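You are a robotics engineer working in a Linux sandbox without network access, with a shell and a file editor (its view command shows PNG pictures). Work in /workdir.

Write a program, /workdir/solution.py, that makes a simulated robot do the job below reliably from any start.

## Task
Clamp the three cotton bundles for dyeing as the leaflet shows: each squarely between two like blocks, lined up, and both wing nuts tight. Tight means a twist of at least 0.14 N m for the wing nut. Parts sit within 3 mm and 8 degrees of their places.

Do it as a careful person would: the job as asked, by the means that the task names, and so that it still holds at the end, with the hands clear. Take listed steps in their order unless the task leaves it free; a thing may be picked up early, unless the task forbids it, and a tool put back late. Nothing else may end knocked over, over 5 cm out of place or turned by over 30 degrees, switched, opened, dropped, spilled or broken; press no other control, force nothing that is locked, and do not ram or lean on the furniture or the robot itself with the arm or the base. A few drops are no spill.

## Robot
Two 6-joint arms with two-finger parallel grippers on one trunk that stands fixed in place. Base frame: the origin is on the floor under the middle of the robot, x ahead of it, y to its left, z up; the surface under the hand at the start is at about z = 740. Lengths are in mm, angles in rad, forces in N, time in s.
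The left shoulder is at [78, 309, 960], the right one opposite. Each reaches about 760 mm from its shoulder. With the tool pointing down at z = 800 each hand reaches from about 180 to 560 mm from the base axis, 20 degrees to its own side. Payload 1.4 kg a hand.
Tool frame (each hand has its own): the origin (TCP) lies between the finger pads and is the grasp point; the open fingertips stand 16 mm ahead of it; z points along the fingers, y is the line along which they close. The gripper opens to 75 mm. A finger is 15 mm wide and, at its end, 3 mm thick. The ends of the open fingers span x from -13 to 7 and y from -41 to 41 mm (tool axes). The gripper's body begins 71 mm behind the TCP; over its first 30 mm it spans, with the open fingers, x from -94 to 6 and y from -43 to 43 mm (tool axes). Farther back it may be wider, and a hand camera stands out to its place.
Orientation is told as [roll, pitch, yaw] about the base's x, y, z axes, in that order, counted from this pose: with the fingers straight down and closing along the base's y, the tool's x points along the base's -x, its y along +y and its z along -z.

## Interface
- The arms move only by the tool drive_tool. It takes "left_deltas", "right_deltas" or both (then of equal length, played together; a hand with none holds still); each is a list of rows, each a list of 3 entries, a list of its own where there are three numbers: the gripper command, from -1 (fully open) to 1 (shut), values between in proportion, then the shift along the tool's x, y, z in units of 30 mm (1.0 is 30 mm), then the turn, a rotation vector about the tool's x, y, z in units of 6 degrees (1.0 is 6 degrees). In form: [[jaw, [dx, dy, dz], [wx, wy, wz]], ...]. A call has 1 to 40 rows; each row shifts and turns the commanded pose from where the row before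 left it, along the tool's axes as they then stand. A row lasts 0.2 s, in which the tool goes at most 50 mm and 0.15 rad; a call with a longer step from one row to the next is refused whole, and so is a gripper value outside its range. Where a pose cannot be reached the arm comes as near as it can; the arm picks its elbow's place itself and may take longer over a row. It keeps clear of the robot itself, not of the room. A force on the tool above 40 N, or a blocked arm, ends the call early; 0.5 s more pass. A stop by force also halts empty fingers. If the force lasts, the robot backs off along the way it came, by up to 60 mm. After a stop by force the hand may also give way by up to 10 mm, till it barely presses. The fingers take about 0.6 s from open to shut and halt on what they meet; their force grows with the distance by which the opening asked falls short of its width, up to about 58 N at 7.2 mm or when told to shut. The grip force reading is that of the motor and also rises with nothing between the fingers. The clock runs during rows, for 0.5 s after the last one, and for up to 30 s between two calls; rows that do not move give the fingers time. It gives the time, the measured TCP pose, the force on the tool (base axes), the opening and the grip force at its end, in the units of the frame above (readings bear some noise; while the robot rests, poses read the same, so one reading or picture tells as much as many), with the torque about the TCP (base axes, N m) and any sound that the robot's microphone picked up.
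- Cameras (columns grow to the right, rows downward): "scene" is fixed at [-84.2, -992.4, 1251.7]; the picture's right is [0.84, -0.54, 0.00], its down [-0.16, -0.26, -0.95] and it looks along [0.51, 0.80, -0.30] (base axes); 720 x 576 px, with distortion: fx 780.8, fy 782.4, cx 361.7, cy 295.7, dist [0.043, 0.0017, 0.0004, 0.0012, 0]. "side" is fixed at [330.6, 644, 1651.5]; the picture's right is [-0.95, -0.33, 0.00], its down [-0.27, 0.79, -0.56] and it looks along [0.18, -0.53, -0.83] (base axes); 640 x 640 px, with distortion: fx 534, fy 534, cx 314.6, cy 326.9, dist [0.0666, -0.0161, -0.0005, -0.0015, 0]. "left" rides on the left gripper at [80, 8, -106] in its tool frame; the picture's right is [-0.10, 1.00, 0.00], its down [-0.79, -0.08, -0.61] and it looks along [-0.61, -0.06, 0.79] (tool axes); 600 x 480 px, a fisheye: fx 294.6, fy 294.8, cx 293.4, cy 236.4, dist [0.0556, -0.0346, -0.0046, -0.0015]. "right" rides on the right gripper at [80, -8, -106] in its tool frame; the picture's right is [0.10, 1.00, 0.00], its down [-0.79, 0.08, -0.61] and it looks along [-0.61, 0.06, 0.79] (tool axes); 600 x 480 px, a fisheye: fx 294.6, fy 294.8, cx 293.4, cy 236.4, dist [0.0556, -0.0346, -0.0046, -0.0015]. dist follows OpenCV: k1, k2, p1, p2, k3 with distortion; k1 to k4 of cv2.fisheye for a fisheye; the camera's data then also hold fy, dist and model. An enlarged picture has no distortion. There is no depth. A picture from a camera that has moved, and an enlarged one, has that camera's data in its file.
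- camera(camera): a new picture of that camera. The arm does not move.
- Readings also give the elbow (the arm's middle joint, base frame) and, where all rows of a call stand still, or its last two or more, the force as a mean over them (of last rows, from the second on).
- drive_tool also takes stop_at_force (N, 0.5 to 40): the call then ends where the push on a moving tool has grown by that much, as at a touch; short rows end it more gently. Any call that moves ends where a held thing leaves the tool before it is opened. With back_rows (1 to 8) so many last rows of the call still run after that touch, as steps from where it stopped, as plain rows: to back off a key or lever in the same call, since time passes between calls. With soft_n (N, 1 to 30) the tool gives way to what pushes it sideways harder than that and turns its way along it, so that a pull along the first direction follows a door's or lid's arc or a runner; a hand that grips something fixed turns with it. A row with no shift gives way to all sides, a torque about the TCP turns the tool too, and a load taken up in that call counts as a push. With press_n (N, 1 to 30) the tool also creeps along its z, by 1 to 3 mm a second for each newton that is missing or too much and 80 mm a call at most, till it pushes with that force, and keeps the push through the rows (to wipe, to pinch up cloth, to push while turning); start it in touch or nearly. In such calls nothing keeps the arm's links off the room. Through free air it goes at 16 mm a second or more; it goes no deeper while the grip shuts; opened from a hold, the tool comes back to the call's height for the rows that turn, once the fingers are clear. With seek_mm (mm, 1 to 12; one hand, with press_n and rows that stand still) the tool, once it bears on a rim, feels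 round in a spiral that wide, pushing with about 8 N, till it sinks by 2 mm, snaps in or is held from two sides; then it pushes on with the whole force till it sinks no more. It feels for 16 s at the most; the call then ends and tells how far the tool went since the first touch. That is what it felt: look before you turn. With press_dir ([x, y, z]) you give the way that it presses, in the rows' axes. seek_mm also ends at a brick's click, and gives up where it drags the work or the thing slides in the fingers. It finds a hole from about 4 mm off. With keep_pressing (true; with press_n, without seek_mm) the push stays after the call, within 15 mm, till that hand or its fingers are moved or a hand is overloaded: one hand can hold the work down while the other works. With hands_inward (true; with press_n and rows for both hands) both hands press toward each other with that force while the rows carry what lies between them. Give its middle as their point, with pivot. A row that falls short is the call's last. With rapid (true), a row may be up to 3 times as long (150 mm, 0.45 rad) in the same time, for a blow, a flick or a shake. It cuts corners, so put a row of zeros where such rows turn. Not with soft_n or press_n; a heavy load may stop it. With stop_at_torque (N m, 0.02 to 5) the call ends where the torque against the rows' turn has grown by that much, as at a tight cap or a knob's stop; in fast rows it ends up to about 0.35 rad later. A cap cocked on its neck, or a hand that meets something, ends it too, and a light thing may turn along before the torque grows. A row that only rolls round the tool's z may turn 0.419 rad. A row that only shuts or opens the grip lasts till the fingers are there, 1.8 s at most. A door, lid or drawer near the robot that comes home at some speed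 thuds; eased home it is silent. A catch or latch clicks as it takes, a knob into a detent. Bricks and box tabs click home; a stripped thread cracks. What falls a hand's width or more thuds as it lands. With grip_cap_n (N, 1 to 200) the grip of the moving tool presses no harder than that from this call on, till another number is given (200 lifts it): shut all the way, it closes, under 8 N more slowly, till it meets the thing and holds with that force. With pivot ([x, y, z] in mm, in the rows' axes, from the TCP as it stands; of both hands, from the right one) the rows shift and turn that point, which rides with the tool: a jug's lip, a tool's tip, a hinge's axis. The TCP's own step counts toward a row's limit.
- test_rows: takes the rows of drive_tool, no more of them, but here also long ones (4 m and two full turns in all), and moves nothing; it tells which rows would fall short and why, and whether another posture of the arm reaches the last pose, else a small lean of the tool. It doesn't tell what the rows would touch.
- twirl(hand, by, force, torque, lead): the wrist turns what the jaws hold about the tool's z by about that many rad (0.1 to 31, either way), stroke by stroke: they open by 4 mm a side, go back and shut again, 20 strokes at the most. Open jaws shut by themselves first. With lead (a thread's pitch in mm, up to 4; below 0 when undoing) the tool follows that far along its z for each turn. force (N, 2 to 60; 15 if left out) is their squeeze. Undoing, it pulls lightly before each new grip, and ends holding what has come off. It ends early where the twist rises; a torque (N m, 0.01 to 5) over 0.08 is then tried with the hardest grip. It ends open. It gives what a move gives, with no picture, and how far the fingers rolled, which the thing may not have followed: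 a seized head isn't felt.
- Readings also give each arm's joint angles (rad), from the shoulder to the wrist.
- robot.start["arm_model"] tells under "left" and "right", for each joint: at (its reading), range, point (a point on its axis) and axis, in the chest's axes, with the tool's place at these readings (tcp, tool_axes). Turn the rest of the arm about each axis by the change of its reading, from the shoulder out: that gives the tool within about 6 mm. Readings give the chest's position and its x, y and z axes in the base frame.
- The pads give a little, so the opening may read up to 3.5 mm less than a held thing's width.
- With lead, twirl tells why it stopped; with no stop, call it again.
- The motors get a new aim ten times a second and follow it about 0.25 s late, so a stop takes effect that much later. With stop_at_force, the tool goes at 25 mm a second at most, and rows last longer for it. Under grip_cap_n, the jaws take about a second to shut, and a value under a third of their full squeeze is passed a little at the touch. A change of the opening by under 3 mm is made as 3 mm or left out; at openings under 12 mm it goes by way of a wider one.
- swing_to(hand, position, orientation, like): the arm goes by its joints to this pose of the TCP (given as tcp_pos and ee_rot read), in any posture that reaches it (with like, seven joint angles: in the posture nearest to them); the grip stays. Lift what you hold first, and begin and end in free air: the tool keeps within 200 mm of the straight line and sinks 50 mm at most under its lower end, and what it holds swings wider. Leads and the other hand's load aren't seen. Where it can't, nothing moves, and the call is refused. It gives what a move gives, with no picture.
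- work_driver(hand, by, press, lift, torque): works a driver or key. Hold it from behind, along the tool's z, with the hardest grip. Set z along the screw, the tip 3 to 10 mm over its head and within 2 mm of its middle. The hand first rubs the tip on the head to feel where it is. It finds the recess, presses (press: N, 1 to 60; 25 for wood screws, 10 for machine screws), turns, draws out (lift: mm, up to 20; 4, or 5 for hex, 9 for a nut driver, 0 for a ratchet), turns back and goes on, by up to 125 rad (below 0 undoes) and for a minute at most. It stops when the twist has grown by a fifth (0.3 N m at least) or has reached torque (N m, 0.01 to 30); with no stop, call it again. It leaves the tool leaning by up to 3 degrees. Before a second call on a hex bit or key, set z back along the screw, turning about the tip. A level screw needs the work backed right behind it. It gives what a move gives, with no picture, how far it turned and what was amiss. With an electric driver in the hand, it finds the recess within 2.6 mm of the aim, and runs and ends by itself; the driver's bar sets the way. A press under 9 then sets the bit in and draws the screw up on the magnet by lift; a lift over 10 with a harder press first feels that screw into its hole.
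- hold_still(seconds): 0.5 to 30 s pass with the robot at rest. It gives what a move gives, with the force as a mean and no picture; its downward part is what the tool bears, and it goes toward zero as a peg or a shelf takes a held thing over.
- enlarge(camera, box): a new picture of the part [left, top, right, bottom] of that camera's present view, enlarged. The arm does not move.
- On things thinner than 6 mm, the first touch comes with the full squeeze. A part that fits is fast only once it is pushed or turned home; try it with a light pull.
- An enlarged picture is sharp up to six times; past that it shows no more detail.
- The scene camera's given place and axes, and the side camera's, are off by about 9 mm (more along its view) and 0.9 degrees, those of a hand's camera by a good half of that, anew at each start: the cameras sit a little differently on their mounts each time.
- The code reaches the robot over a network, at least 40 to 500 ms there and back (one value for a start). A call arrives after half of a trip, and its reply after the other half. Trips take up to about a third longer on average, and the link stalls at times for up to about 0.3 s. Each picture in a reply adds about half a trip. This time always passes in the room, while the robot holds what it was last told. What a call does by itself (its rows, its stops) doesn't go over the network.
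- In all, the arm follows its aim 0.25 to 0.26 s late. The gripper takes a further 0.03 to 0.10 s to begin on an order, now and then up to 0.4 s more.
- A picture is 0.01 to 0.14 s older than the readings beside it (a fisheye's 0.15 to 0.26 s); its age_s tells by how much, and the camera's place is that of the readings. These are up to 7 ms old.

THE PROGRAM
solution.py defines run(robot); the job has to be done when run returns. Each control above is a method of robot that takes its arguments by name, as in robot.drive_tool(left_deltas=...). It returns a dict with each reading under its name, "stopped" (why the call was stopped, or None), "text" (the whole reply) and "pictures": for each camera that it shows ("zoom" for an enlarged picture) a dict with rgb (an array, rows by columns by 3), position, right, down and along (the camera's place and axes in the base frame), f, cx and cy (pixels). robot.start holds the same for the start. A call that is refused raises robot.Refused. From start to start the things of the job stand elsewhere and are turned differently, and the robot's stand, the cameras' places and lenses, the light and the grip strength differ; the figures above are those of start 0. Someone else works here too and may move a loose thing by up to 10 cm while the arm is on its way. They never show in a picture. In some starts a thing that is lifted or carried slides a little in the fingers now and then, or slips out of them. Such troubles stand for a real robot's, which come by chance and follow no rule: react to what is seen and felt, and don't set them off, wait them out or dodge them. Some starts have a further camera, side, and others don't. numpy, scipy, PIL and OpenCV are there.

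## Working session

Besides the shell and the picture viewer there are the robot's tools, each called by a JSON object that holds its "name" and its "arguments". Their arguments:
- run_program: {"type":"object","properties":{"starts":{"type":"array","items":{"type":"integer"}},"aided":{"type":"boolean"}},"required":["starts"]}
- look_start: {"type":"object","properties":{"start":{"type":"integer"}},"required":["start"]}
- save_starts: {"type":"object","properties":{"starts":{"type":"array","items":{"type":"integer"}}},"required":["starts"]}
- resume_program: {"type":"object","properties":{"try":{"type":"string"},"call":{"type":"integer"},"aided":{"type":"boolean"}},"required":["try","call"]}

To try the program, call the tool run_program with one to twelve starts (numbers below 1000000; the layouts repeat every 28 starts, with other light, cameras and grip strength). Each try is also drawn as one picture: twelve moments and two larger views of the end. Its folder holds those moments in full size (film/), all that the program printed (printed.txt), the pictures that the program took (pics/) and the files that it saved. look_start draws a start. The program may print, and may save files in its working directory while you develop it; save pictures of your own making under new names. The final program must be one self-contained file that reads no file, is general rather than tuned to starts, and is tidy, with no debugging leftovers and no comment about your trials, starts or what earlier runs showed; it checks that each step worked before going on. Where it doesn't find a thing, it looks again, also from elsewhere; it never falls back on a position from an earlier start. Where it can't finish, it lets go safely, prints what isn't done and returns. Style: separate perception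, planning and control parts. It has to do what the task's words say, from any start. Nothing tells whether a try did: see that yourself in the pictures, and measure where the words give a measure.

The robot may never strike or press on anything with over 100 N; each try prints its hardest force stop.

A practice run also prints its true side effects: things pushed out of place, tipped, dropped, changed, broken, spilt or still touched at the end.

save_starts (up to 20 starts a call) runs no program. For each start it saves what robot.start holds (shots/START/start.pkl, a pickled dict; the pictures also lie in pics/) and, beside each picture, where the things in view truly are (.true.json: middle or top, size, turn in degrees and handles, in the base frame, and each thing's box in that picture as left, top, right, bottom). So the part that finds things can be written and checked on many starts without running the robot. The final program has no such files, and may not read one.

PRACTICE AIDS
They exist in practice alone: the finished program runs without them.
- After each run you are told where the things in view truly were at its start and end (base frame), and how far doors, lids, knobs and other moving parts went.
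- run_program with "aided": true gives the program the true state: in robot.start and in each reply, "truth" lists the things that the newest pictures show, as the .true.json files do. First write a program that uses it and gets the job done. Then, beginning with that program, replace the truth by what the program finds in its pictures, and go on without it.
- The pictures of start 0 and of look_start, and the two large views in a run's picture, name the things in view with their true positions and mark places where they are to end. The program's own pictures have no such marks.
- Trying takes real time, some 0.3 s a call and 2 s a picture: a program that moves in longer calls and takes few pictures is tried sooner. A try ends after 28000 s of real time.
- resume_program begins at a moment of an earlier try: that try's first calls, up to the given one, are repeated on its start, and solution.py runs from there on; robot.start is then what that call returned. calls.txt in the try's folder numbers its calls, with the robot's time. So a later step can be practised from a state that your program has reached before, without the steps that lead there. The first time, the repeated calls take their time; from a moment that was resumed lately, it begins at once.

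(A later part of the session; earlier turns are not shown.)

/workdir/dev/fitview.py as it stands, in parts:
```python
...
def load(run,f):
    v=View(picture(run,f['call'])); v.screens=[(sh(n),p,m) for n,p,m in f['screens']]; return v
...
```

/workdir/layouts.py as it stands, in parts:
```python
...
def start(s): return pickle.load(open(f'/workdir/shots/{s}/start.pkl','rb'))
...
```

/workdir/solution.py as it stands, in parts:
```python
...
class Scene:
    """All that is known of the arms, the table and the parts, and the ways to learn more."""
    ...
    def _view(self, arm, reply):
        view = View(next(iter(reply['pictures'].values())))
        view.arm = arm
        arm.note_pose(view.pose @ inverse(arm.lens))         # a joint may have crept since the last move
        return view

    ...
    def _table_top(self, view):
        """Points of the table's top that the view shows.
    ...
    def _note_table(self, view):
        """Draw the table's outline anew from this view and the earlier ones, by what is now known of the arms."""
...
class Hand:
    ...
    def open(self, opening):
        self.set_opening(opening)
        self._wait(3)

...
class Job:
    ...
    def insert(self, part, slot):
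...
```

```bash
cd /workdir; sed -n 1520,1900p solution.py
```

```text
        """The easiest way to take the part to the goal in one go, or None."""
        return easiest(Move(cost + self.goal_strain(arm, part, goal, grasp), arm, grasp, goal)
                       for cost, arm, grasp in self.pickups(part, FINE_PITCHES))

    @staticmethod
    def stroke_room(arm, tool):
        """How far the hand may still turn clockwise."""
        return wrap(tool_yaw(tool) - arm.polar(tool[:3, 3])[0]) + STROKE_END

    def stroke_start(self, arm, place, grasp):
        """The tool's pose at which it grips a nut for the longest stroke."""
        tools = [place @ like @ grasp for like in NUT.likenesses()]
        return min(tools, key=lambda tool: abs(self.stroke_room(arm, tool) - STROKE_END - 15 * DEG))

    def helix(self, start, angle, step):
        """The poses by which a nut, kept square to the base, turns clockwise from a pose and shifts by a step."""
        base = self.scene.base.pose
        yaw = yaw_of(inverse(base) @ start)
        return [pose(base[:3, :3] @ rotation((0, 0, yaw - share * angle)), start[:3, 3] + share * step)
                for share in np.linspace(0, 1, 2 + int(abs(angle) / 0.12))[1:]]

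    def stroke_strain(self, arm, nut, place, grasp):
        """The strain of turning a nut at this place through whole strokes."""
        middle = arm.polar(place[:3, 3])[0] - tool_yaw(place @ grasp)
        return max(self.strain(arm, place @ turn(z=middle + angle) @ grasp, GRIPS['nut'].release, nut)
                   for angle in (-STROKE_END, 0, STROKE_END))

    def turning(self, nut):
        """The easiest arm and grasp by which to turn a nut that is on its stud, or None."""
        return easiest(Move(cost + self.stroke_strain(arm, nut, nut.pose, grasp), arm, grasp, nut.pose)
                       for arm in self.scene.arms for cost, grasp in ways_to_hold(NUT, FINE_PITCHES))

    # ---------------------------------------------------------------- bringing parts within reach

    def room(self, part, points, yaw, kept_free=()):
        """At each of the points, how far the part would keep from all else, and from the table's edge."""
        spine, girth = (np.linspace(-135, 135, 10), 24) if part.shape is BAR else ([0.0], part.shape.radius)
        discs = points[:, None] + np.outer(spine, heading(yaw)) + (0, 0, 5)
        others = [(other.shape, other.pose) for other in self.scene.standing(part)] + list(kept_free)
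        rooms = [shape.solids[0].distance(apply(inverse(place), discs)).min(1) for shape, place in others]
        inside = [min(map(self.scene.room_on_table, row[[0, -1]])) for row in discs]
        return np.min(rooms, axis=0) - girth, np.array(inside) - girth

    def spots(self, part, points, yaw, kept_free=()):
        """Those of the points at which the part may stand, each with the room that it has there."""
        rooms, inside = self.room(part, points, yaw, kept_free)
        return [(point, room) for point, room in zip(points, np.minimum(rooms, inside - 10)) if room > 10]

    def useful_grasps(self, arm, part, goal=None):
        """The grasps by which the arm could take the part on to its goal, if it has one."""
        grasps = [grasp for _, grasp in ways_to_hold(part.shape, FINE_PITCHES[:3])]
        return [grasp for grasp in grasps
                if goal is not None and self.goal_strain(arm, part, goal, grasp) < IMPOSSIBLE] or grasps

    def taking_strain(self, arm, part, place, grasps):
        """How awkward it would be for the arm to take the part from this place by one of the grasps."""
        return min(self.best_turn(arm, part, place, grasp, GRIPS[part.shape.name].opening)[0] for grasp in grasps)

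    def first_pickups(self, part):
        """The pickups that will do for a part which is only to be set down elsewhere."""
        return self.pickups(part, FINE_PITCHES if part.shape is BAR else PITCHES)

    def relay(self, part, receiver, final_goal, kept_free):
        """A move that sets the part down on the table where the receiving arm gets at it well, or None."""
        grasps = self.useful_grasps(receiver, part, final_goal)
        elsewhere = TABLE_GRID[np.linalg.norm(TABLE_GRID - part.position, axis=1) > 30]
        pickups = sorted(self.first_pickups(part), key=lambda pickup: pickup[0])
        yaws = np.arange(0, 180, 15) * DEG if part.shape is BAR else [0.0]
        options = [(max(0, abs(receiver.polar(point)[1] - 370) - 80) / 25 + max(0, arm.polar(point)[1] - 480) / 50
                    + max(0, 50 - room) / 15 + length(point - part.position) / 400, arm, point, yaw)
                   for yaw in yaws if pickups for point, room in self.spots(part, elsewhere, yaw, kept_free)
                   for arm in {pickup[1] for pickup in pickups}
                   if receiver.polar(point)[1] < 600 and arm.polar(point)[1] < (600 if part.shape is BAR else 720)]
        moves = []
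        for awkwardness, arm, point, yaw in sorted(options, key=lambda option: option[0])[:400]:
            if moves and awkwardness > easiest(moves).cost - 1:
                break
            if part.shape is not BAR:
                yaw = np.mean([each.polar(point)[0] for each in (arm, receiver)]) - GRIPS[part.shape.name].yaw
            goal = level_pose(*point, yaw)
            awkwardness += self.taking_strain(receiver, part, goal, grasps)
            own = [pickup for pickup in pickups if pickup[1] is arm][:7]
            moves += [Move(cost + awkwardness + self.best_turn(arm, part, goal, grasp)[0], arm, grasp, goal)
                      for cost, _, grasp in own if awkwardness < IMPOSSIBLE]
            moves = [move for move in moves if move.cost < IMPOSSIBLE]
        return easiest(moves)

    @staticmethod
    def press_pose(arm, point, roll):
        """The pose, as upright as the arm's reach allows, at which the shut fingertips bear on a point."""
        for pitch in np.arange(0, 56, 3) * DEG:
            tool = tool_pose((0, 0, 0), arm.polar(point)[0], pitch) @ turn(z=roll)
            tips = apply(tool, SHUT_TIPS)
            tool[:3, 3] = point - (*tips[:, :2].mean(0), tips[:, 2].min())
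            if arm.slack(tool) > (0.25 if pitch < 40 * DEG else 0.12):
                break
        return tool

    @staticmethod
    def purchases(part, way):
        """Where the fingertips may bear, from the part's foot, to draw it that way; each with its risk of slipping."""
        top = np.array([0, 0, HUB_TOP if part.shape is NUT else part.shape.height])
        across = abs(way @ part.pose[:3, 1])
        if part.shape is BAR and across > math.cos(32 * DEG):
            yield 6 * (1 - across), (0, 0, HOOK_HEIGHT) - way * (GRIPS['bar'].width / 2 + HOOK_GAP) / across
        yield 4 if part.shape is BAR else 0, top

    def drag(self, part, receiver):
        """How to draw in a part that cannot be carried: the arm and the poses of its shut fingers, or None."""
        yaw = yaw_of(part.pose)
        takers = [receiver] if any(self.first_pickups(part)) else self.scene.arms
        steps = np.array([(x, y, 0) for x in range(-200, 1, 10) for y in range(-300, 301, 20)])
        points = flat_on_table(part.pose)[:3, 3] + steps
        options = [(length(point - part.position) / 100 + max(0, 35 - room) / 8 + max(0, arm.polar(point)[1] - 490) / 15
                    + 3 * (arm is not receiver), arm, point)
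                   for point, room in self.spots(part, points, yaw)
                   for arm in takers if arm.polar(point)[1] < 560]
        best, grasps = (IMPOSSIBLE, None), self.useful_grasps(receiver, part)
        for awkwardness, taker, point in sorted(options, key=lambda option: option[0])[:200]:
            if awkwardness > best[0] - 0.5:
                break
            track = np.linspace(part.position, point, 2 + int(length(point - part.position) / 25))
            rooms = self.room(part, track, yaw)[0]
            blocked = rooms[1:].min() < min(8, rooms[0])
            if blocked or self.taking_strain(taker, part, level_pose(*point, yaw), grasps) >= IMPOSSIBLE:
                continue
            purchases = self.purchases(part, unit(point - part.position))
            for (risk, purchase), arm, roll in itertools.product(purchases, self.scene.arms, (-90 * DEG, 90 * DEG)):
                if arm.polar(part.position)[1] < 750 and awkwardness + risk < best[0]:
                    tools = [self.press_pose(arm, each + purchase, roll) for each in track]
                    strain = risk + max(self.strain(arm, tool, 0, part) for tool in tools)
                    strain += 8 * max(0, tilt_of(tools[0]) - 35 * DEG)
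                    best = min(best, (awkwardness + strain, (arm, tools)), key=lambda option: option[0])
        return best[1]

    # ---------------------------------------------------------------- the base

    @staticmethod
    def stretch(arm, *base_poses):
        """For each pose of the base, by how much it lies outside the ring in which the arm turns a nut at ease."""
        grasp = grasp_pose(GRIPS['nut'], PITCHES[0])
        for reach in range(475, 410, -5):
            hub = arm.point(0.0, reach, TABLE_Z + BAR_TOP + 30)
            if min(arm.slack(level_pose(*hub, yaw) @ grasp) for yaw in (0.0, math.pi)) > 0.09:
                break
        radii = np.array([[arm.polar(apply(place, (x, 0, 0)))[1] for x in (*STUDS, 0)] for place in base_poses])
        return np.maximum(radii.max(1) - reach, 260 - radii.min(1))

    def builder(self, base_pose):
        """The arm that best reaches the base at this pose."""
        return min(self.scene.arms, key=lambda arm: self.stretch(arm, base_pose)[0])

    def base_move(self):
        """Where to slide the base so that one arm reaches both studs: the path, and the parts in its way."""
        base, best = self.scene.base, (math.inf, None, [])
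        steps = range(-200, 201, 20)
        goals = [level_pose(*base.position + (x, y, 0), yaw_of(base.pose) + yaw * DEG)
                 for x in steps for y in steps for yaw in (0, -12, 12, -25, 25, -40, 40, -55, 55)]
        options = []
        for goal, stretch in zip(goals, np.min([self.stretch(arm, *goals) for arm in self.scene.arms], axis=0)):
            if stretch < -8:
                ends = apply(goal, [(x, 0, 0) for x in STUDS]) - apply(base.pose, [(x, 0, 0) for x in STUDS])
                twist = abs(wrap(yaw_of(goal) - yaw_of(base.pose)))
                options.append((np.linalg.norm(ends, axis=1).mean() + 100 * twist + 2 * max(0, stretch + 25), goal))
        for cost, goal in sorted(options, key=lambda option: option[0]):
            if cost > best[0]:
                break
            if min(self.scene.room_on_table(corner) for corner in apply(goal, BASE.solids[0].vertices)) < 8:
                continue
            path = [blend(base.pose, goal, share) for share in np.linspace(0, 1, 6)[1:]]
            gaps = {part: [BASE.solids[0].distance(apply(inverse(place) @ part.pose, part.shape.points)).min()
                           for place in path] for part in self.scene.on_table() if part is not base}
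            in_way = [part for part in gaps if min(gaps[part]) < 10 or gaps[part][-1] < 22]
            cost += sum(1000 if part.shape is BAR else 90 for part in in_way)
            best = min(best, (cost, path, in_way), key=lambda option: option[0])
        return best[1:]

    def stud_grasp(self, path):
        """The easiest arm and grasp by which to slide the base along the path, or None."""
        base, moves = self.scene.base, []
        for arm, x, pitch, yaw in itertools.product(self.scene.arms, STUDS, PITCHES[:5], np.arange(0, 360, 20) * DEG):
            grasp = shift(x) @ turn(z=yaw) @ grasp_pose(STUD_GRIP, pitch)
            cost = sum(self.strain(arm, place @ grasp, 40, base) for place in (base.pose, path[-1]))
            travel = length((path[-1] @ grasp - base.pose @ grasp)[:3, 3])
            moves.append(Move(cost + abs(pitch) - travel / 30, arm, grasp, path[-1]))
        return easiest(moves)


# ======================================================================================
# Control
# ======================================================================================

FAST, SLOW, CREEP = 36.0, 12.0, 4.0      # millimetres in a row
ROW_TURN = 0.13
MOST_ROWS = 40
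LEAST_ELBOW = 0.28                       # an arm that is straighter than this gets out of control


class Trouble(Exception):
    """A step went wrong, and has to be planned anew."""


def steps_between(start, end, speed):
    """The poses along a straight move, one for each row."""
    twist = twist_between(start, end)
    count = max(1, math.ceil(max(length(twist[:3]) / speed, length(twist[3:]) / ROW_TURN)))
    return [start @ twist_pose(twist * (k + 1) / count) for k in range(count)]


class Hand:
    """Moves an arm's tool to true poses, and works its gripper."""

    def __init__(self, robot, planner, arm):
        self.robot, self.planner, self.arm = robot, planner, arm
        self.jaw = -1.0
        self.reply = robot.start

    def _send(self, twists, **options):
        rows = [[self.jaw, (twist[:3] / 30).tolist(), (twist[3:] / (6 * DEG)).tolist()] for twist in twists]
        try:
            self.reply = self.robot.drive_tool(**{self.arm.name + '_deltas': rows}, **options)
        except self.robot.Refused as refusal:
            raise Trouble(str(refusal)) from refusal
        self.arm.note(self.reply)

    def _wait(self, rows, **options):
        self._send(np.zeros((rows, 6)), **options)

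    def drive(self, *legs, speed=FAST, rest=2, **options):
        """Go along each leg, a list of poses, with a pause between one leg and the next."""
        reads = [self.arm.read]
        for leg in legs:
            for read in map(self.arm.reading_for, leg):
                if self.arm.joints(read)[2] < LEAST_ELBOW:
                    raise Trouble('the arm is too short for that')
                reads += steps_between(reads[-1], read, speed)
            reads.append(reads[-1])
        reads += reads[-1:] * (rest - 1)
        for first in range(0, len(reads) - 1, MOST_ROWS):
            batch = reads[first:first + MOST_ROWS + 1]
            self._send(map(twist_between, batch, batch[1:]), **options)
            if self.reply['stopped']:
                raise Trouble(self.reply['stopped'])
            if length((self.arm.read - batch[-1])[:3, 3]) > 18:
                raise Trouble('the arm did not get there')

    def _run_up(self, goal):
        """A pose from which the joints come to the goal always the same way, which takes up their play."""
        sideways = heading(self.arm.polar(goal[:3, 3])[0] + math.pi / 2)
        return pose(rotation((0, 0, 1 * DEG)) @ goal[:3, :3], goal[:3, 3] + 4 * sideways + (0, 0, 6))

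    def travel(self, goal):
        """Go to a pose in free air, over the top of whatever stands between."""
        goal = self.planner.within_reach(self.arm, goal)
        run_up = self.planner.within_reach(self.arm, self._run_up(goal))
        step = twist_between(self.arm.pose, goal)
        near = length((goal - self.arm.pose)[:2, 3]) < 12 and length(step[3:]) < 0.2
        route = [] if near else self.planner.route(self.arm, run_up)
        self.drive(*[leg for leg in (route[:1], route[1:], [run_up], [goal]) if leg])

    def rise(self, height, speed=SLOW):
        self.drive([self.planner.within_reach(self.arm, shift(z=height) @ self.arm.pose)], speed=speed)

    def touch_down(self, tool):
        """Come down to a pose, or to where the held part meets the table before that."""
        self.drive([shift(z=7) @ tool], speed=SLOW, rest=1)
        with contextlib.suppress(Trouble):
            self.drive([tool], speed=CREEP / 2, stop_at_force=12)

    def stir(self, tool, width):
        """Circle ever wider about a pose, so that a hole which rests on a stud finds it."""
        self.drive([shift(*(1 + (width - 1) * share) * heading(6 * math.pi * share)) @ tool
                    for share in np.linspace(0, 1, 34)] + [tool], speed=SLOW)

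    def hook(self, tools):
        """Come down behind a part, go along the poses, and lift off; gives the pose reached."""
        self.drive(tools[:1], tools[1:], speed=SLOW)
        reached = self.arm.pose
        self.rise(LOOK_HEIGHT)
        return reached

    def drag(self, tools):
        """Go along the poses while pressing down lightly, make up for the lag, and lift off; gives the pose reached."""
        def pressing():
            return {'press_n': 5, 'press_dir': (-self.arm.pose[2, :3]).tolist()}

        self.drive([shift(z=3) @ tools[0]], speed=SLOW, rest=1)
        self._wait(6, **pressing())
        for leg in (tools, tools[-1:]):
            sunk = shift(z=(self.arm.pose - leg[0])[2, 3])
            with contextlib.suppress(Trouble):
                self.drive([sunk @ tool for tool in leg], speed=2 * CREEP, **pressing())
        reached = self.arm.pose
        with contextlib.suppress(Trouble):
            self.rise(LOOK_HEIGHT)
        return reached

    def screw(self, hub, angle, advance, sideways=(0.0, 0.0)):
        """Turn a nut, given by its pose in the tool's frame, clockwise while it sinks and shifts sideways.

        Gives the angle turned, and the torque against it.  A sharp rise of the torque ends the turn.
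        """
        start = self.arm.pose
        helix = self.planner.helix(start @ hub, angle, np.r_[sideways, -advance])
        guard = {'stop_at_torque': 0.15} if abs(angle) > 0.5 else {}
        with contextlib.suppress(Trouble):
            self.drive([place @ inverse(hub) for place in helix], rest=3, **guard)
        turned = wrap(tool_yaw(start) - tool_yaw(self.arm.pose) - angle / 2) + angle / 2
        return turned, self.reply[self.arm.name + '_wrist_torque'][2]

    def set_opening(self, opening):
        """The fingers go to this opening during the next move."""
        self.jaw = 1 - 2 * opening / WIDEST_OPENING

    def open(self, opening):
        self.set_opening(opening)
        self._wait(3)

    def close(self, force):
        """Shut the fingers with this force; gives the width of what they hold."""
        self.jaw = 1.0
        self._wait(6, grip_cap_n=force)
        return self.arm.opening

    def feels(self, part):
        """Whether the fingers stand as far apart as the part is wide."""
        return abs(self.arm.opening - GRIPS[part.shape.name].width) < 6

    def parked(self):
        azimuth, radius = self.arm.polar(self.arm.pose[:3, 3])
        return azimuth * self.arm.side > 0 and self.arm.pose[2, 3] > TABLE_Z + 150

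    def park(self):
        azimuth = 25 * DEG * self.arm.side
        self.travel(tool_pose(self.arm.point(azimuth, 280, 940), azimuth, PITCHES[0]))


# ======================================================================================
# The job
# ======================================================================================

# Poses for looking over the table: azimuth to the arm's own side, radius, height, pitch.
LOOKOUTS = [(-22, 340, 930, 15), (-22, 460, 910, 15), (15, 400, 930, 15), (-45, 400, 900, 15),
            (0, 270, 900, 8), (35, 330, 900, 15), (0, 500, 880, 22)]
TRIES = 16
JUST_SET = spread(1.5, 1.5, 2.5, 2.5)
JOGGED = spread(0.7, 0.1, 0.05, 0.3)
STACKED = spread(1.5, 0.25, 0.3, 2.5)
SEATED = spread(0.35, 0.2, 0.2, 0.2)
DRAGGED = spread(4, 0.1, 0.05, 1.8)
KNOCKED = spread(4, 0.3, 0.5, 8)
FIRST_TURNS = [(60 * DEG, 0.5), (50 * DEG, 3), (70 * DEG, 1)]      # angle, and how far the nut is pressed on
MOST_STROKES = 30
ARM_STIFFNESS = 4.6                      # N to a millimetre of bending that the readings do not show
TIGHT, AMPLY_TIGHT = 0.14, 0.26          # N m
MOST_OFFSET = 3.0                        # of a part from its place


class Unfinished(Exception):
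    """The job cannot be brought to its end."""


@dataclass
class Slot:
    """A place on the base, and the part that has been brought there."""
    label: str
    shape: Shape
    place: np.ndarray
    tolerance: float = 2.0               # how far off the part may lie; it widens with each attempt
    part: Part = None
    brought: list = field(default_factory=list)      # the part of each attempt
    tight: bool = False

    @property
    def is_pocket(self):
        return self.place[2, 3] < BOARD_TOP


def leaflet_slots():
    """The places in the order in which the leaflet fills them."""
    def blocks(label, z, **limits):
```

```bash
cd /workdir; sed -n 1900,2200p solution.py
```

```text
    def blocks(label, z, **limits):
        return [Slot(f'{label} {shape.name} block', shape, shift(*POCKETS[shape.name], z), **limits)
                for shape in BLOCKS]

    bundles = [Slot(f'bundle on the {name} block', BUNDLE, shift(x, 0, POCKET_FLOOR + 16), tolerance=1.0)
               for name, (x, _) in POCKETS.items()]
    bar = Slot('bar', BAR, shift(z=POCKET_FLOOR + 52))
    nuts = [Slot(f'wing nut by the {name} blocks', NUT, shift(x, 0, BAR_TOP))
            for name, x in zip(('round', 'triangle'), STUDS)]
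    upper = blocks('upper', POCKET_FLOOR + 36, tolerance=0.9)
    return blocks('lower', POCKET_FLOOR) + bundles + upper + [bar] + nuts


class Job:
    def __init__(self, robot):
        self.scene = Scene(robot)
        self.base = self.scene.base
        self.planner = Planner(self.scene)
        self.hands = {arm: Hand(robot, self.planner, arm) for arm in self.scene.arms}
        self.slots = leaflet_slots()
        self.taken_from = None

    def hand_for(self, arm):
        """This arm's hand, once the other one is out of its way."""
        for other, hand in self.hands.items():
            if other is not arm and not hand.parked():
                hand.park()
        return self.hands[arm]

    # ---------------------------------------------------------------- looking

    def look_from(self, arm, azimuth, radius, z, pitch):
        hand = self.hand_for(arm)
        azimuth *= DEG * arm.side
        hand.set_opening(WIDEST_OPENING)
        hand.travel(tool_pose(arm.point(azimuth, radius, z), azimuth, pitch * DEG))
        if not arm.calibrated:
            self.scene.calibrate_camera(arm)
        self.scene.scan(arm)

    def search(self):
        """Look from one place after another until every part is found."""
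        for lookout, arm in itertools.product(LOOKOUTS, self.scene.arms):
            if not self.scene.missing():
                return
            self.look_from(arm, *lookout)

    def survey(self):
        for arm in self.scene.arms:
            self.scene.calibrate_camera(arm)
            self.scene.scan(arm)
        for arm, lookout in itertools.product(self.scene.arms, LOOKOUTS[:3]):
            self.look_from(arm, *lookout)
        self.search()
        for arm in self.scene.arms:
            arm.errors.loosen(0.2 * ARM_ERRORS)
        return True

    def inspect(self, arm, part):
        """Measure a part that the hand stands over."""
        (part if part.holder is None else self.base).local.loosen(NUDGED)
        seen = part in self.scene.scan(arm)
        if part.found and (part.holder is not None or part.shape is NUT):
            seen = self.scene.measure_closely(arm, part)
        if not seen and part.holder is self.base:
            self.hands[arm].rise(LOOK_HEIGHT)
            seen = self.scene.measure_afresh(arm, part)
        if not seen or self.scene.has_double(part):
            part.lose()
            raise Trouble(f'the {part.shape.name} is not where it was')

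    def check_hold(self, arm, part):
        """Measure how the part sits in the fingers."""
        if not self.scene.follow(arm, part):
            raise Trouble(f'the {part.shape.name} is not seen in the hand')

    # ---------------------------------------------------------------- taking and setting down

    def stand_over(self, hand, part, grasp):
        """Bring the tool by sight to above a pose that is given in the part's frame; gives that pose."""
        planned = part.pose
        tool = planned @ grasp
        for _ in range(3):
            hand.travel(shift(z=LOOK_HEIGHT) @ tool)
            self.inspect(hand.arm, part)
            aimed, tool = tool, part.shape.turned_like(part.pose, planned) @ grasp
            change = twist_between(aimed, tool)
            if length(change[:3]) > 30 or length(change[3:]) > 0.3:
                break
            if length(change[:3]) < 2.5:
                return tool
        raise Trouble(f'the {part.shape.name} has moved')

    def take(self, part, move):
        hand, grip = self.hand_for(move.arm), GRIPS[part.shape.name]
        self.planner.failed_grasps.append(part.pose @ move.grasp)
        hand.set_opening(grip.opening)
        tool = self.stand_over(hand, part, move.grasp)
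        if self.planner.clearance(gripper_shape(grip.opening), tool, part) < 0.5:
            raise Trouble(f'no room to take the {part.shape.name}')
        hand.drive([tool], speed=SLOW)
        if abs(hand.close(grip.force) - grip.width + 1) > 5:
            raise Trouble(f'the fingers missed the {part.shape.name}')
        self.planner.failed_grasps.pop()
        if part.holder is None:
            self.taken_from = flat_on_table(part.pose)
        part.put(hand.arm, part.pose, spread(1.5, 0.5, 1.5, 2))
        if part.shape is BAR:
            part.local.reset(squared_in_jaws(part.local.value), 0.6 * part.play())
        hand.rise(LOOK_HEIGHT)

    def let_go(self, hand, part, holder):
        part.put(holder, part.pose, JUST_SET)
        hand.open(GRIPS[part.shape.name].release)
        hand.rise(LOOK_HEIGHT)

    def set_down(self, part, goal):
        """Set a held part on the table."""
        hand = self.hands[part.holder]
        goal = self.planner.best_turn(hand.arm, part, goal, inverse(part.local.value))[1]
        hand.travel(shift(z=LOOK_HEIGHT) @ goal @ inverse(part.local.value))
        self.scene.scan(hand.arm)
        if not self.scene.follow(hand.arm, part) and not hand.feels(part):
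            raise Trouble(f'the {part.shape.name} has slipped out of the hand')
        hand.touch_down(self.planner.within_reach(hand.arm, goal @ inverse(part.local.value)))
        self.let_go(hand, part, None)
        part.put(None, flat_on_table(part.pose), NUDGED)

    def draw_in(self, part, arm, tools):
        """Set the shut fingers on the part or behind it, and draw it along."""
        hand, planned = self.hand_for(arm), part.position
        hand.set_opening(GRIPS[part.shape.name].opening)
        self.stand_over(hand, part, inverse(part.pose) @ tools[0])
        tools = [shift(*part.position - planned) @ tool for tool in tools]
        hand.close(20)
        tips = apply(tools[0], SHUT_TIPS)
        draw = hand.hook if tips[:, 2].min() < part.position[2] + 2 * HOOK_HEIGHT else hand.drag
        step = apply(draw(tools), SHUT_TIPS).mean(0) - tips.mean(0)
        part.put(None, flat_on_table(shift(*step[:2]) @ part.pose), spread(8, 0.3, 0.3, 10))
        hand.rise(LOOK_HEIGHT)
        hand.open(WIDEST_OPENING)
        self.inspect(arm, part)

    def bring(self, part, receiver, final_goal=None, kept_free=()):
        """Bring a part to where the receiving arm can take it, or a step nearer to that."""
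        if move := self.planner.relay(part, receiver, final_goal, kept_free):
            self.take(part, move)
            self.set_down(part, move.goal)
        elif way := self.planner.drag(part, receiver):
            self.draw_in(part, *way)
        else:
            raise Trouble(f'no way to move the {part.shape.name}')

    # ---------------------------------------------------------------- the base

    def slide_base(self, path):
        move = self.planner.stud_grasp(path)
        if move is None:
            raise Trouble('no stud is within reach')
        hand = self.hand_for(move.arm)
        hand.set_opening(40)
        hand.drive([self.stand_over(hand, self.base, move.grasp)], speed=SLOW)
        if not 2 < hand.close(STUD_GRIP.force) < 9:
            raise Trouble('the fingers missed the stud')
        hand.drive([place @ move.grasp for place in path], speed=SLOW)
        self.base.put(None, path[-1], spread(8, 0.3, 0.3, 8))
        hand.open(40)
        hand.rise(LOOK_HEIGHT + 20)
        self.inspect(hand.arm, self.base)

    def position_base(self, leeway=0):
        """One step toward having the base where an arm reaches all of it; tells whether it is there."""
        if not self.base.found:
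            raise Trouble('the base is not found')
        if self.planner.stretch(self.planner.builder(self.base.pose), self.base.pose)[0] <= leeway:
            return True
        path, in_way = self.planner.base_move()
        if in_way:
            self.bring(in_way[0], self.planner.builder(path[-1]), kept_free=[(BASE, place) for place in path])
        elif path:
            self.slide_base(path)
        return path is None

    # ---------------------------------------------------------------- stacking

    def sight(self, arm, part):
        """Measure both the held part and the base."""
        self.base.local.loosen(JOGGED)
        part.local.loosen(0.3 * IN_FINGERS)
        if part.shape is NUT:
            self.scene.measure_clamp(arm)
            return self.scene.measure_stud(arm, part)
        seen = any(other is self.base or other.settled for other in self.scene.scan(arm))
        self.check_hold(arm, part)
        return seen

    def line_up(self, hand, part, place, within, rounds=5):
        """Bring the held part by sight to a place in the base's frame."""
        for _ in range(rounds):
            hand.travel(self.base.pose @ place @ inverse(part.local.value))
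            if not self.sight(hand.arm, part) and within > 2:
                self.base.found = False
                raise Trouble('the base is not where it was')
            miss = twist_between(self.base.pose @ place, part.pose)
            if length(miss[:2]) < within and 20 * abs(miss[5]) < within:
                return

    def insert(self, part, slot):
        hand = self.hands[part.holder]
        goal = self.planner.best_turn(hand.arm, part, self.base.pose @ slot.place, inverse(part.local.value))[1]
        place = inverse(self.base.pose) @ goal
        self.line_up(hand, part, shift(z=35) @ place, 6)
        if slot.is_pocket:
            self.line_up(hand, part, shift(z=10) @ place, 0.5)
            hand.drive([self.base.pose @ shift(z=-0.5) @ place @ inverse(part.local.value)], speed=CREEP)
        else:
            self.line_up(hand, part, shift(z=16) @ place, 2)
            self.line_up(hand, part, shift(z=1.5) @ place, 0.6 * slot.tolerance, rounds=8)
        self.let_go(hand, part, self.base)
        if not slot.is_pocket:
            part.local.reset(level_pose(*part.local.value[:2, 3], place[2, 3], yaw_of(part.local.value)), STACKED)
        self.inspect(hand.arm, part)

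    def watch(self, hand, stands, bar):
        """Measure the bar and the base from each stand; gives where its holes are from the studs' tips."""
        self.base.local.loosen(0.5 * JOGGED)
        bar.local.loosen(0.3 * bar.play())
        if isinstance(bar.holder, Arm):
            bar.holder.drift.loosen(0.5 * DRIFT)
        seen = False
        for stand in sorted(stands, key=lambda stand: length((stand - hand.arm.pose)[:3, 3])):
            if length((stand - hand.arm.pose)[:3, 3]) > 15:
                hand.travel(stand)
            seen |= self.scene.measure_ends(hand.arm, bar)
        if not seen:
            raise Trouble('the bar is not seen over the base')
        holes = apply(inverse(self.base.pose) @ bar.pose, [(x, 0, 0) for x in STUDS])
        misses = holes[np.argsort(holes[:, 0])] - [(x, 0, STUD_TOP) for x in STUDS]
        return misses

    def fit_bar(self, bar, slot):
        hand = self.hands[bar.holder]
        goal = self.planner.best_turn(hand.arm, bar, self.base.pose @ slot.place, inverse(bar.local.value))[1]
        turned = pose((inverse(self.base.pose) @ goal)[:3, :3])

        def over_studs(first, second):
            """The tool's pose at which the holes are so high over the studs' tips."""
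            lean = shift(z=STUD_TOP + (first + second) / 2) @ turn(y=(first - second) / (STUDS[1] - STUDS[0]))
            return self.base.pose @ lean @ turned @ inverse(bar.local.value)

        def engage(end, *heights):
            hand.drive([over_studs(*heights)], speed=CREEP)
            for width in (3.0, 4.5, None):
                if watch()[end, 2] < -2.8:
                    return True
                if width:
                    hand.stir(over_studs(*heights), width)
            return False

        hand.travel(over_studs(22, 28))
        watcher = next(other for other in self.hands.values() if other is not hand)
        watcher.set_opening(WIDEST_OPENING)
        stands = self.planner.watch_poses(watcher.arm, hand.arm, over_studs(8, 8))
        watch = functools.partial(self.watch, watcher, stands, bar)
        for _ in range(4):
            watch()
            for _ in range(3):
                hand.travel(over_studs(4, 10))
                if np.abs((watch() - [(0, 0, 4), (0, 0, 10)]) * (1, 1, 0.5)).max() < 1.0:
                    break
            if engage(0, -5, 3) and engage(1, -7, -5):
                hand.drive([over_studs(-12, -12)], speed=CREEP)
                if watch()[:, 2].max() < -8:
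                    break
            hand.rise(30, CREEP)
        else:
            raise Trouble('the bar does not go over the studs')
        hand.drive([over_studs(*[slot.place[2, 3] - STUD_TOP - 0.5] * 2)], speed=CREEP)
        self.let_go(hand, bar, self.base)
        watch()

    def sits(self, part, slot, leeway=0.0):
        if part.shape is NUT:
            return part.holder is self.base
        miss = twist_between(slot.shape.turned_like(slot.place, part.local.value), part.local.value)
        allowed = min(slot.tolerance + leeway + 0.05 * (len(slot.brought) - 1) ** 2, 2.4)
        level = abs(miss[2]) < 2.5 and length(miss[3:5]) < 3.5 * DEG
        return level and length(miss[:2]) < allowed and abs(miss[5]) < 4 * DEG

    def stacks(self):
        """For each pocket, the filled slots that lie loose on its block, from the bottom up."""
        return [[slot for slot in pair if slot.part] for pair in zip(self.slots[3:6], self.slots[6:9])]

    def doubt_stacks(self):
        """Until the bar holds the stacks down, a thing that falls may have shifted them."""
        if not self.scene.bar.settled:
            for slot in itertools.chain(*self.stacks()):
                slot.part.put(self.base, slot.part.pose, KNOCKED)

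    def stacks_in_doubt(self):
        return [stack for stack in self.stacks() if not all(slot.part.settled for slot in stack)]
```

```bash
cd /workdir; sed -n 2200,2520p solution.py
```

```text
        return [stack for stack in self.stacks() if not all(slot.part.settled for slot in stack)]

    def review(self, stack):
        """Measure a stack anew; a slot whose part is out of place counts as empty, like the one above it."""
        hand, top = self.hand_for(self.planner.builder(self.base.pose)), stack[-1].part.position
        hand.set_opening(WIDEST_OPENING)
        hand.travel(tool_pose(top + (0, 0, 20 + LOOK_HEIGHT), hand.arm.polar(top)[0], PITCHES[0]))
        self.base.local.loosen(NUDGED)
        self.scene.scan(hand.arm)
        for slot in reversed(stack):
            if not self.scene.follow(hand.arm, slot.part):
                slot.part.lose()
        sound, gone = True, not all(slot.part.found for slot in stack)
        for slot in stack:
            sound = slot.part.settled = sound and slot.part.found and self.sits(slot.part, slot, leeway=0.5)
            if not sound:
                slot.part = None
        if gone:
            raise Trouble('a stack has been knocked down')

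    def fill(self):
        """One step toward having a part in the first empty slot; tells whether it is there."""
        if not self.position_base(leeway=math.inf if self.scene.bar.settled else 12):
            return False
        if self.scene.bar in self.scene.on_table():
            for stack in self.stacks_in_doubt():
                self.review(stack)
        slot = next(slot for slot in self.slots if slot.part is None)
        if len(slot.brought) > TRIES:
            raise Unfinished(f'the {slot.label} does not stay in place')
        if slot.brought and not slot.brought[-1].found:
            # It is not on the table, so it may lie in the slot, and nothing else must be laid there.
            slot.brought[-1].put(self.base, self.base.pose @ slot.place, 2 * JUST_SET)
            slot.brought[-1].found = True
        strays = self.scene.standing(*self.scene.on_table(), *(other.part for other in self.slots))
        if strays and (self.stacks_in_doubt() or [part.shape for part in strays] != [slot.shape]):
            self.bring(max(strays, key=self.height_on_base), self.planner.builder(self.base.pose))
            return False
        parts = strays or [part for part in self.scene.on_table() if part.shape is slot.shape]
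        if not parts:
            raise Trouble(f'no {slot.shape.name} is found')
        return self.supply(slot, parts)

    def supply(self, slot, parts):
        """Lay the handiest of the parts in the slot, or bring one nearer; tells whether the slot is filled."""
        goal = self.base.pose @ slot.place
        moves = [(self.planner.direct(part, goal), part) for part in parts]
        moves = [(move, part) for move, part in moves if move]
        if not moves:
            part = min(parts, key=lambda part: min(arm.polar(part.position)[1] for arm in self.scene.arms))
            self.bring(part, self.planner.builder(self.base.pose), goal)
            return False
        move, part = min(moves, key=lambda option: option[0].cost)
        self.take(part, move)
        self.check_hold(move.arm, part)
        slot.brought.append(part)
        {BAR: self.fit_bar, NUT: self.start_nut}.get(part.shape, self.insert)(part, slot)
        if not self.sits(part, slot):
            return False
        slot.part, part.settled = part, part.shape is not NUT
        if slot.is_pocket or part.shape is BAR:
            part.local.reset(slot.shape.turned_like(slot.place, part.local.value), SEATED)
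        return True

    # ---------------------------------------------------------------- the nuts

    def height_on_base(self, part):
        return apply(inverse(self.base.pose), part.position)[2]

    def is_on_stud(self, hand, nut):
        """Whether the pressed nut has sunk over the stud's tip, allowing for the give of the arm."""
        give = max(0.0, hand.reply[hand.arm.name + '_force'][2]) / ARM_STIFFNESS
        self.base.local.loosen(DRAGGED)
        self.sight(hand.arm, nut)
        return self.height_on_base(nut) + give < STUD_TOP - 2

    def catch_thread(self, hand, nut):
        """Give the pressed nut half a turn; tells whether it is then on the stud.

        If it is not, it is turned back while still pressed, so that one which is wedged comes free.
        It may drop on to the thread meanwhile, and lifting it then would lift the clamp.
        """
        turned = sum(hand.screw(nut.local.value, angle, advance)[0] for angle, advance in FIRST_TURNS)
        if self.is_on_stud(hand, nut):
            return True
        turned_back = hand.screw(nut.local.value, -turned, 0)[0]
        if not self.is_on_stud(hand, nut):
            return False
        hand.screw(nut.local.value, -turned_back, 1.0)
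        return True

    def start_nut(self, nut, slot):
        """Set the held nut on its stud and give it its first half turn."""
        hand, tip = self.hands[nut.holder], shift(slot.place[0, 3], 0, STUD_TOP)
        for _ in range(4):
            room = self.planner.stroke_room(hand.arm, self.base.pose @ tip @ inverse(nut.local.value))
            place = tip @ turn(z=2 * STROKE_END - room)
            self.line_up(hand, nut, shift(z=30) @ place, 6)
            self.line_up(hand, nut, shift(z=12) @ place, 0.6)
            with contextlib.suppress(Trouble):
                hand.drive([self.base.pose @ shift(z=-2.5) @ place @ inverse(nut.local.value)], speed=CREEP)
            if self.catch_thread(hand, nut):
                break
            hand.rise(25, CREEP)
            self.base.local.loosen(2 * DRAGGED)
        else:
            raise Trouble('the nut does not go on the stud')
        on_base = inverse(self.base.pose) @ nut.pose
        self.let_go(hand, nut, self.base)
        nut.local.reset(level_pose(tip[0, 3], 0, on_base[2, 3], yaw_of(on_base)), spread(0.2, 1.5, 0.5, 4))

    def follow_nut(self, arm, nut):
        """Measure a nut on its stud, and the clamp, which may have been dragged or turned."""
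        def on_stud():
            return length(np.abs(nut.local.value[:2, 3]) - (STUDS[1], 0)) < 3

        nut.local.loosen(spread(0, 0.2, 0, 6))
        self.base.local.loosen(DRAGGED)
        if not (self.scene.measure_stud(arm, nut) and on_stud()):
            self.base.local.loosen(4 * DRAGGED)
            arm.drift.loosen(2 * DRIFT)
            if not (self.scene.measure_clamp(arm) and self.scene.find_on_stud(arm, nut) and on_stud()):
                raise Trouble('the nut is not seen on its stud')

    def grip_nut(self, hand, nut, grasp):
        """Turn the open fingers back round the nut and grip it; gives where its hub then is in the tool's frame.

        Looking from both ends of the stroke tells how the hand's axis leans from the stud's.
        """
        arm, grip = hand.arm, GRIPS['nut']
        self.follow_nut(arm, nut)
        hand.drive(self.planner.sweep(arm, arm.pose, self.planner.stroke_start(arm, nut.pose, grasp)))
        self.follow_nut(arm, nut)
        hand.drive([NUT.turned_like(nut.pose, arm.pose @ inverse(grasp)) @ grasp], speed=CREEP)
        if abs(hand.close(grip.force) - grip.width + 1) > 3:
            raise Trouble('the fingers missed the wings')
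        return inverse(arm.pose) @ pose(self.base.pose[:3, :3], nut.position)

    def turn_nut(self, hand, nut, hub, home, torques):
        """One stroke, in smaller steps the nearer the nut is to tight; tells whether it came tight.

        The loose clamp slips on the table at about 0.25 N m, so a nut that turns the clamp along is tight too.
        The stroke draws a little toward home, lest the clamp wander over the table.
        """
        clamp_yaw, step, aim = yaw_of(self.base.pose), math.pi, nut.position[:2]
        homeward = unit(home - aim) * min(1.2 * length(home - aim), 3.0)
        while (room := self.planner.stroke_room(hand.arm, hand.arm.pose)) > 3 * DEG:
            bearing = torques[-1] - np.median(torques) > 0.07
            if self.height_on_base(nut) < BAR_TOP + 2 or step < math.pi:
                step = 3 * DEG if bearing else 12 * DEG
            angle = min(step, room)
            aim = aim + homeward * angle / math.pi
            advance = THREAD_PITCH * angle / (2 * math.pi) + 0.25 * bearing
            turned, torque = hand.screw(hub, angle, advance, aim - (hand.arm.pose @ hub)[:2, 3])
            if abs(hand.arm.opening - GRIPS['nut'].width) > 4:
                raise Trouble('the wings slipped out of the fingers')
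            nut.local.value = nut.local.value @ level_pose(0, 0, -THREAD_PITCH * turned / (2 * math.pi), -turned)
            torques.append(torque)
            held_up = turned < angle - 4 * DEG
            if torque > 0.11 or held_up:
                self.follow_nut(hand.arm, nut)
                twist = torque - np.median(torques)
                if self.height_on_base(nut) < BAR_TOP + 3 and (
                        twist > AMPLY_TIGHT or torque > TIGHT and wrap(clamp_yaw - yaw_of(self.base.pose)) > 2.5 * DEG):
                    return True
                if held_up and step < math.pi:
                    raise Trouble('the hand is held up')
                step = min(step, 12 * DEG) if held_up else step
        return False

    def tighten(self, slot):
        """Screw the nut down stroke by stroke until it is tight."""
        nut, move = slot.part, self.planner.turning(slot.part)
        if move is None:
            raise Trouble('the nut is out of reach')
        hand, torques = self.hand_for(move.arm), [0.03]
        hand.set_opening(GRIPS['nut'].release)
        hand.travel(shift(z=30) @ self.planner.stroke_start(hand.arm, nut.pose, move.grasp))
        self.follow_nut(hand.arm, nut)
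        home = nut.position[:2]
        for _ in range(MOST_STROKES):
            hub = self.grip_nut(hand, nut, move.grasp)
            slot.tight = self.turn_nut(hand, nut, hub, home, torques)
            hand.screw(hub, 0, 1.0)      # a clamp that is let go while it tilts drops back and jolts the stacks
            hand.open(GRIPS['nut'].release)
            if slot.tight:
                hand.rise(LOOK_HEIGHT)
                return True
        raise Trouble('the nut does not come tight')

    # ---------------------------------------------------------------- the whole

    def check_bundles(self):
        """Measure the clamped bundles; one that has shifted too far counts as not in place."""
        hand = self.hand_for(self.planner.builder(self.base.pose))
        hand.set_opening(WIDEST_OPENING)
        for slot in (slot for slot in self.slots[3:6] if slot.part):
            above = slot.part.position + (0, 0, 105)
            hand.travel(tool_pose(above, hand.arm.polar(above)[0], PITCHES[1]))
            self.base.local.loosen(DRAGGED)
            slot.part.local.loosen(STACKED)
            self.scene.measure_clamp(hand.arm)
            if not self.scene.measure_clamped(hand.arm, slot.part):
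                raise Trouble(f'the {slot.label} is not seen under the bar')
            if length((slot.part.local.value - slot.place)[:2, 3]) > MOST_OFFSET:
                slot.part = None
        return True

    def empty_hands(self):
        """Put back what the hands hold, and note what they have lost."""
        for arm, hand in self.hands.items():
            for part in self.scene.parts:
                if part.holder is arm and hand.feels(part):
                    self.set_down(part, self.taken_from)
                elif part.holder is arm:
                    part.lose()
                    self.doubt_stacks()
            if hand.jaw > 0.99:
                hand.open(min(WIDEST_OPENING, arm.opening + 14))

    def recover(self, afresh):
        """Empty the hands, and find what is missing, or else everything afresh."""
        self.empty_hands()
        if afresh:
            self.scene.forget()
        for arm, hand in self.hands.items():
            if arm.pose[2, 3] < TABLE_Z + 130 and self.scene.missing():
                hand.rise(TABLE_Z + 140 - arm.pose[2, 3], FAST)
                self.scene.scan(arm)
        self.search()

    def persist(self, step, *arguments):
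        """Repeat a step until it tells that it is done."""
        trouble, troubles = None, 0
        for attempt in range(TRIES):
            try:
                if trouble or attempt == TRIES // 2:
                    self.recover(afresh=troubles % 4 == 0 or not trouble)
                trouble = None
                if step(*arguments):
                    return
            except Trouble as error:
                trouble, troubles = error, troubles + 1
        raise Unfinished(trouble or 'a step did not work out')

    def stand_back(self):
        for step in [self.empty_hands] * 3 + [hand.park for hand in self.hands.values()]:
            with contextlib.suppress(Trouble):
                step()

    def run(self):
        undone = []
        try:
            self.persist(self.survey)
            self.persist(self.position_base)
            while not all(slot.part for slot in self.slots):
                self.persist(self.fill)
            for slot in self.slots[-2:]:
                self.persist(self.tighten, slot)
            self.persist(self.check_bundles)
        except Unfinished as reason:
            undone.append(str(reason))
        self.stand_back()
        undone += [f'the {slot.label} is not in place' for slot in self.slots if slot.part is None]
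        undone += [f'the {slot.label} is not tight' for slot in self.slots[-2:] if not slot.tight]
        if undone:
            print('Not done: ' + '; '.join(undone) + '.')
        else:
            print('The three bundles are clamped and both wing nuts are tight.')


def run(robot):
    Job(robot).run()
```

```bash
cd /workdir; export OMP_NUM_THREADS=1 OPENBLAS_NUM_THREADS=1; cp solution.py solution_091.py; rm -rf dev_bak_091; mkdir dev_bak_091; cp dev/p[0-7]_*.py dev_bak_091/; ls shots | head -3; cat > /tmp/e.py <<'E'
import pickle, sys, numpy as np, glob
sys.path.insert(0,'/workdir')
import solution as S
st=pickle.load(open(sorted(glob.glob('/workdir/shots/*/start.pkl'))[0],'rb'))
class R: start=st
sc=S.Scene(R())
arm=sc.arms[0]
for mode in ('normal','black'):
    pic=dict(st['pictures']['left'])
    if mode=='black': pic['rgb']=np.zeros_like(pic['rgb'])
    v=sc._view(arm,{'pictures':{'left':pic}})
    print(mode, sc._table_top(v).shape); sc._note_table(v); print(sc.table_outline.shape)
E
python /tmp/e.py
```

```text
0
1
10
normal (479, 3)
(18, 2)
black (0, 3)
(18, 2)
```

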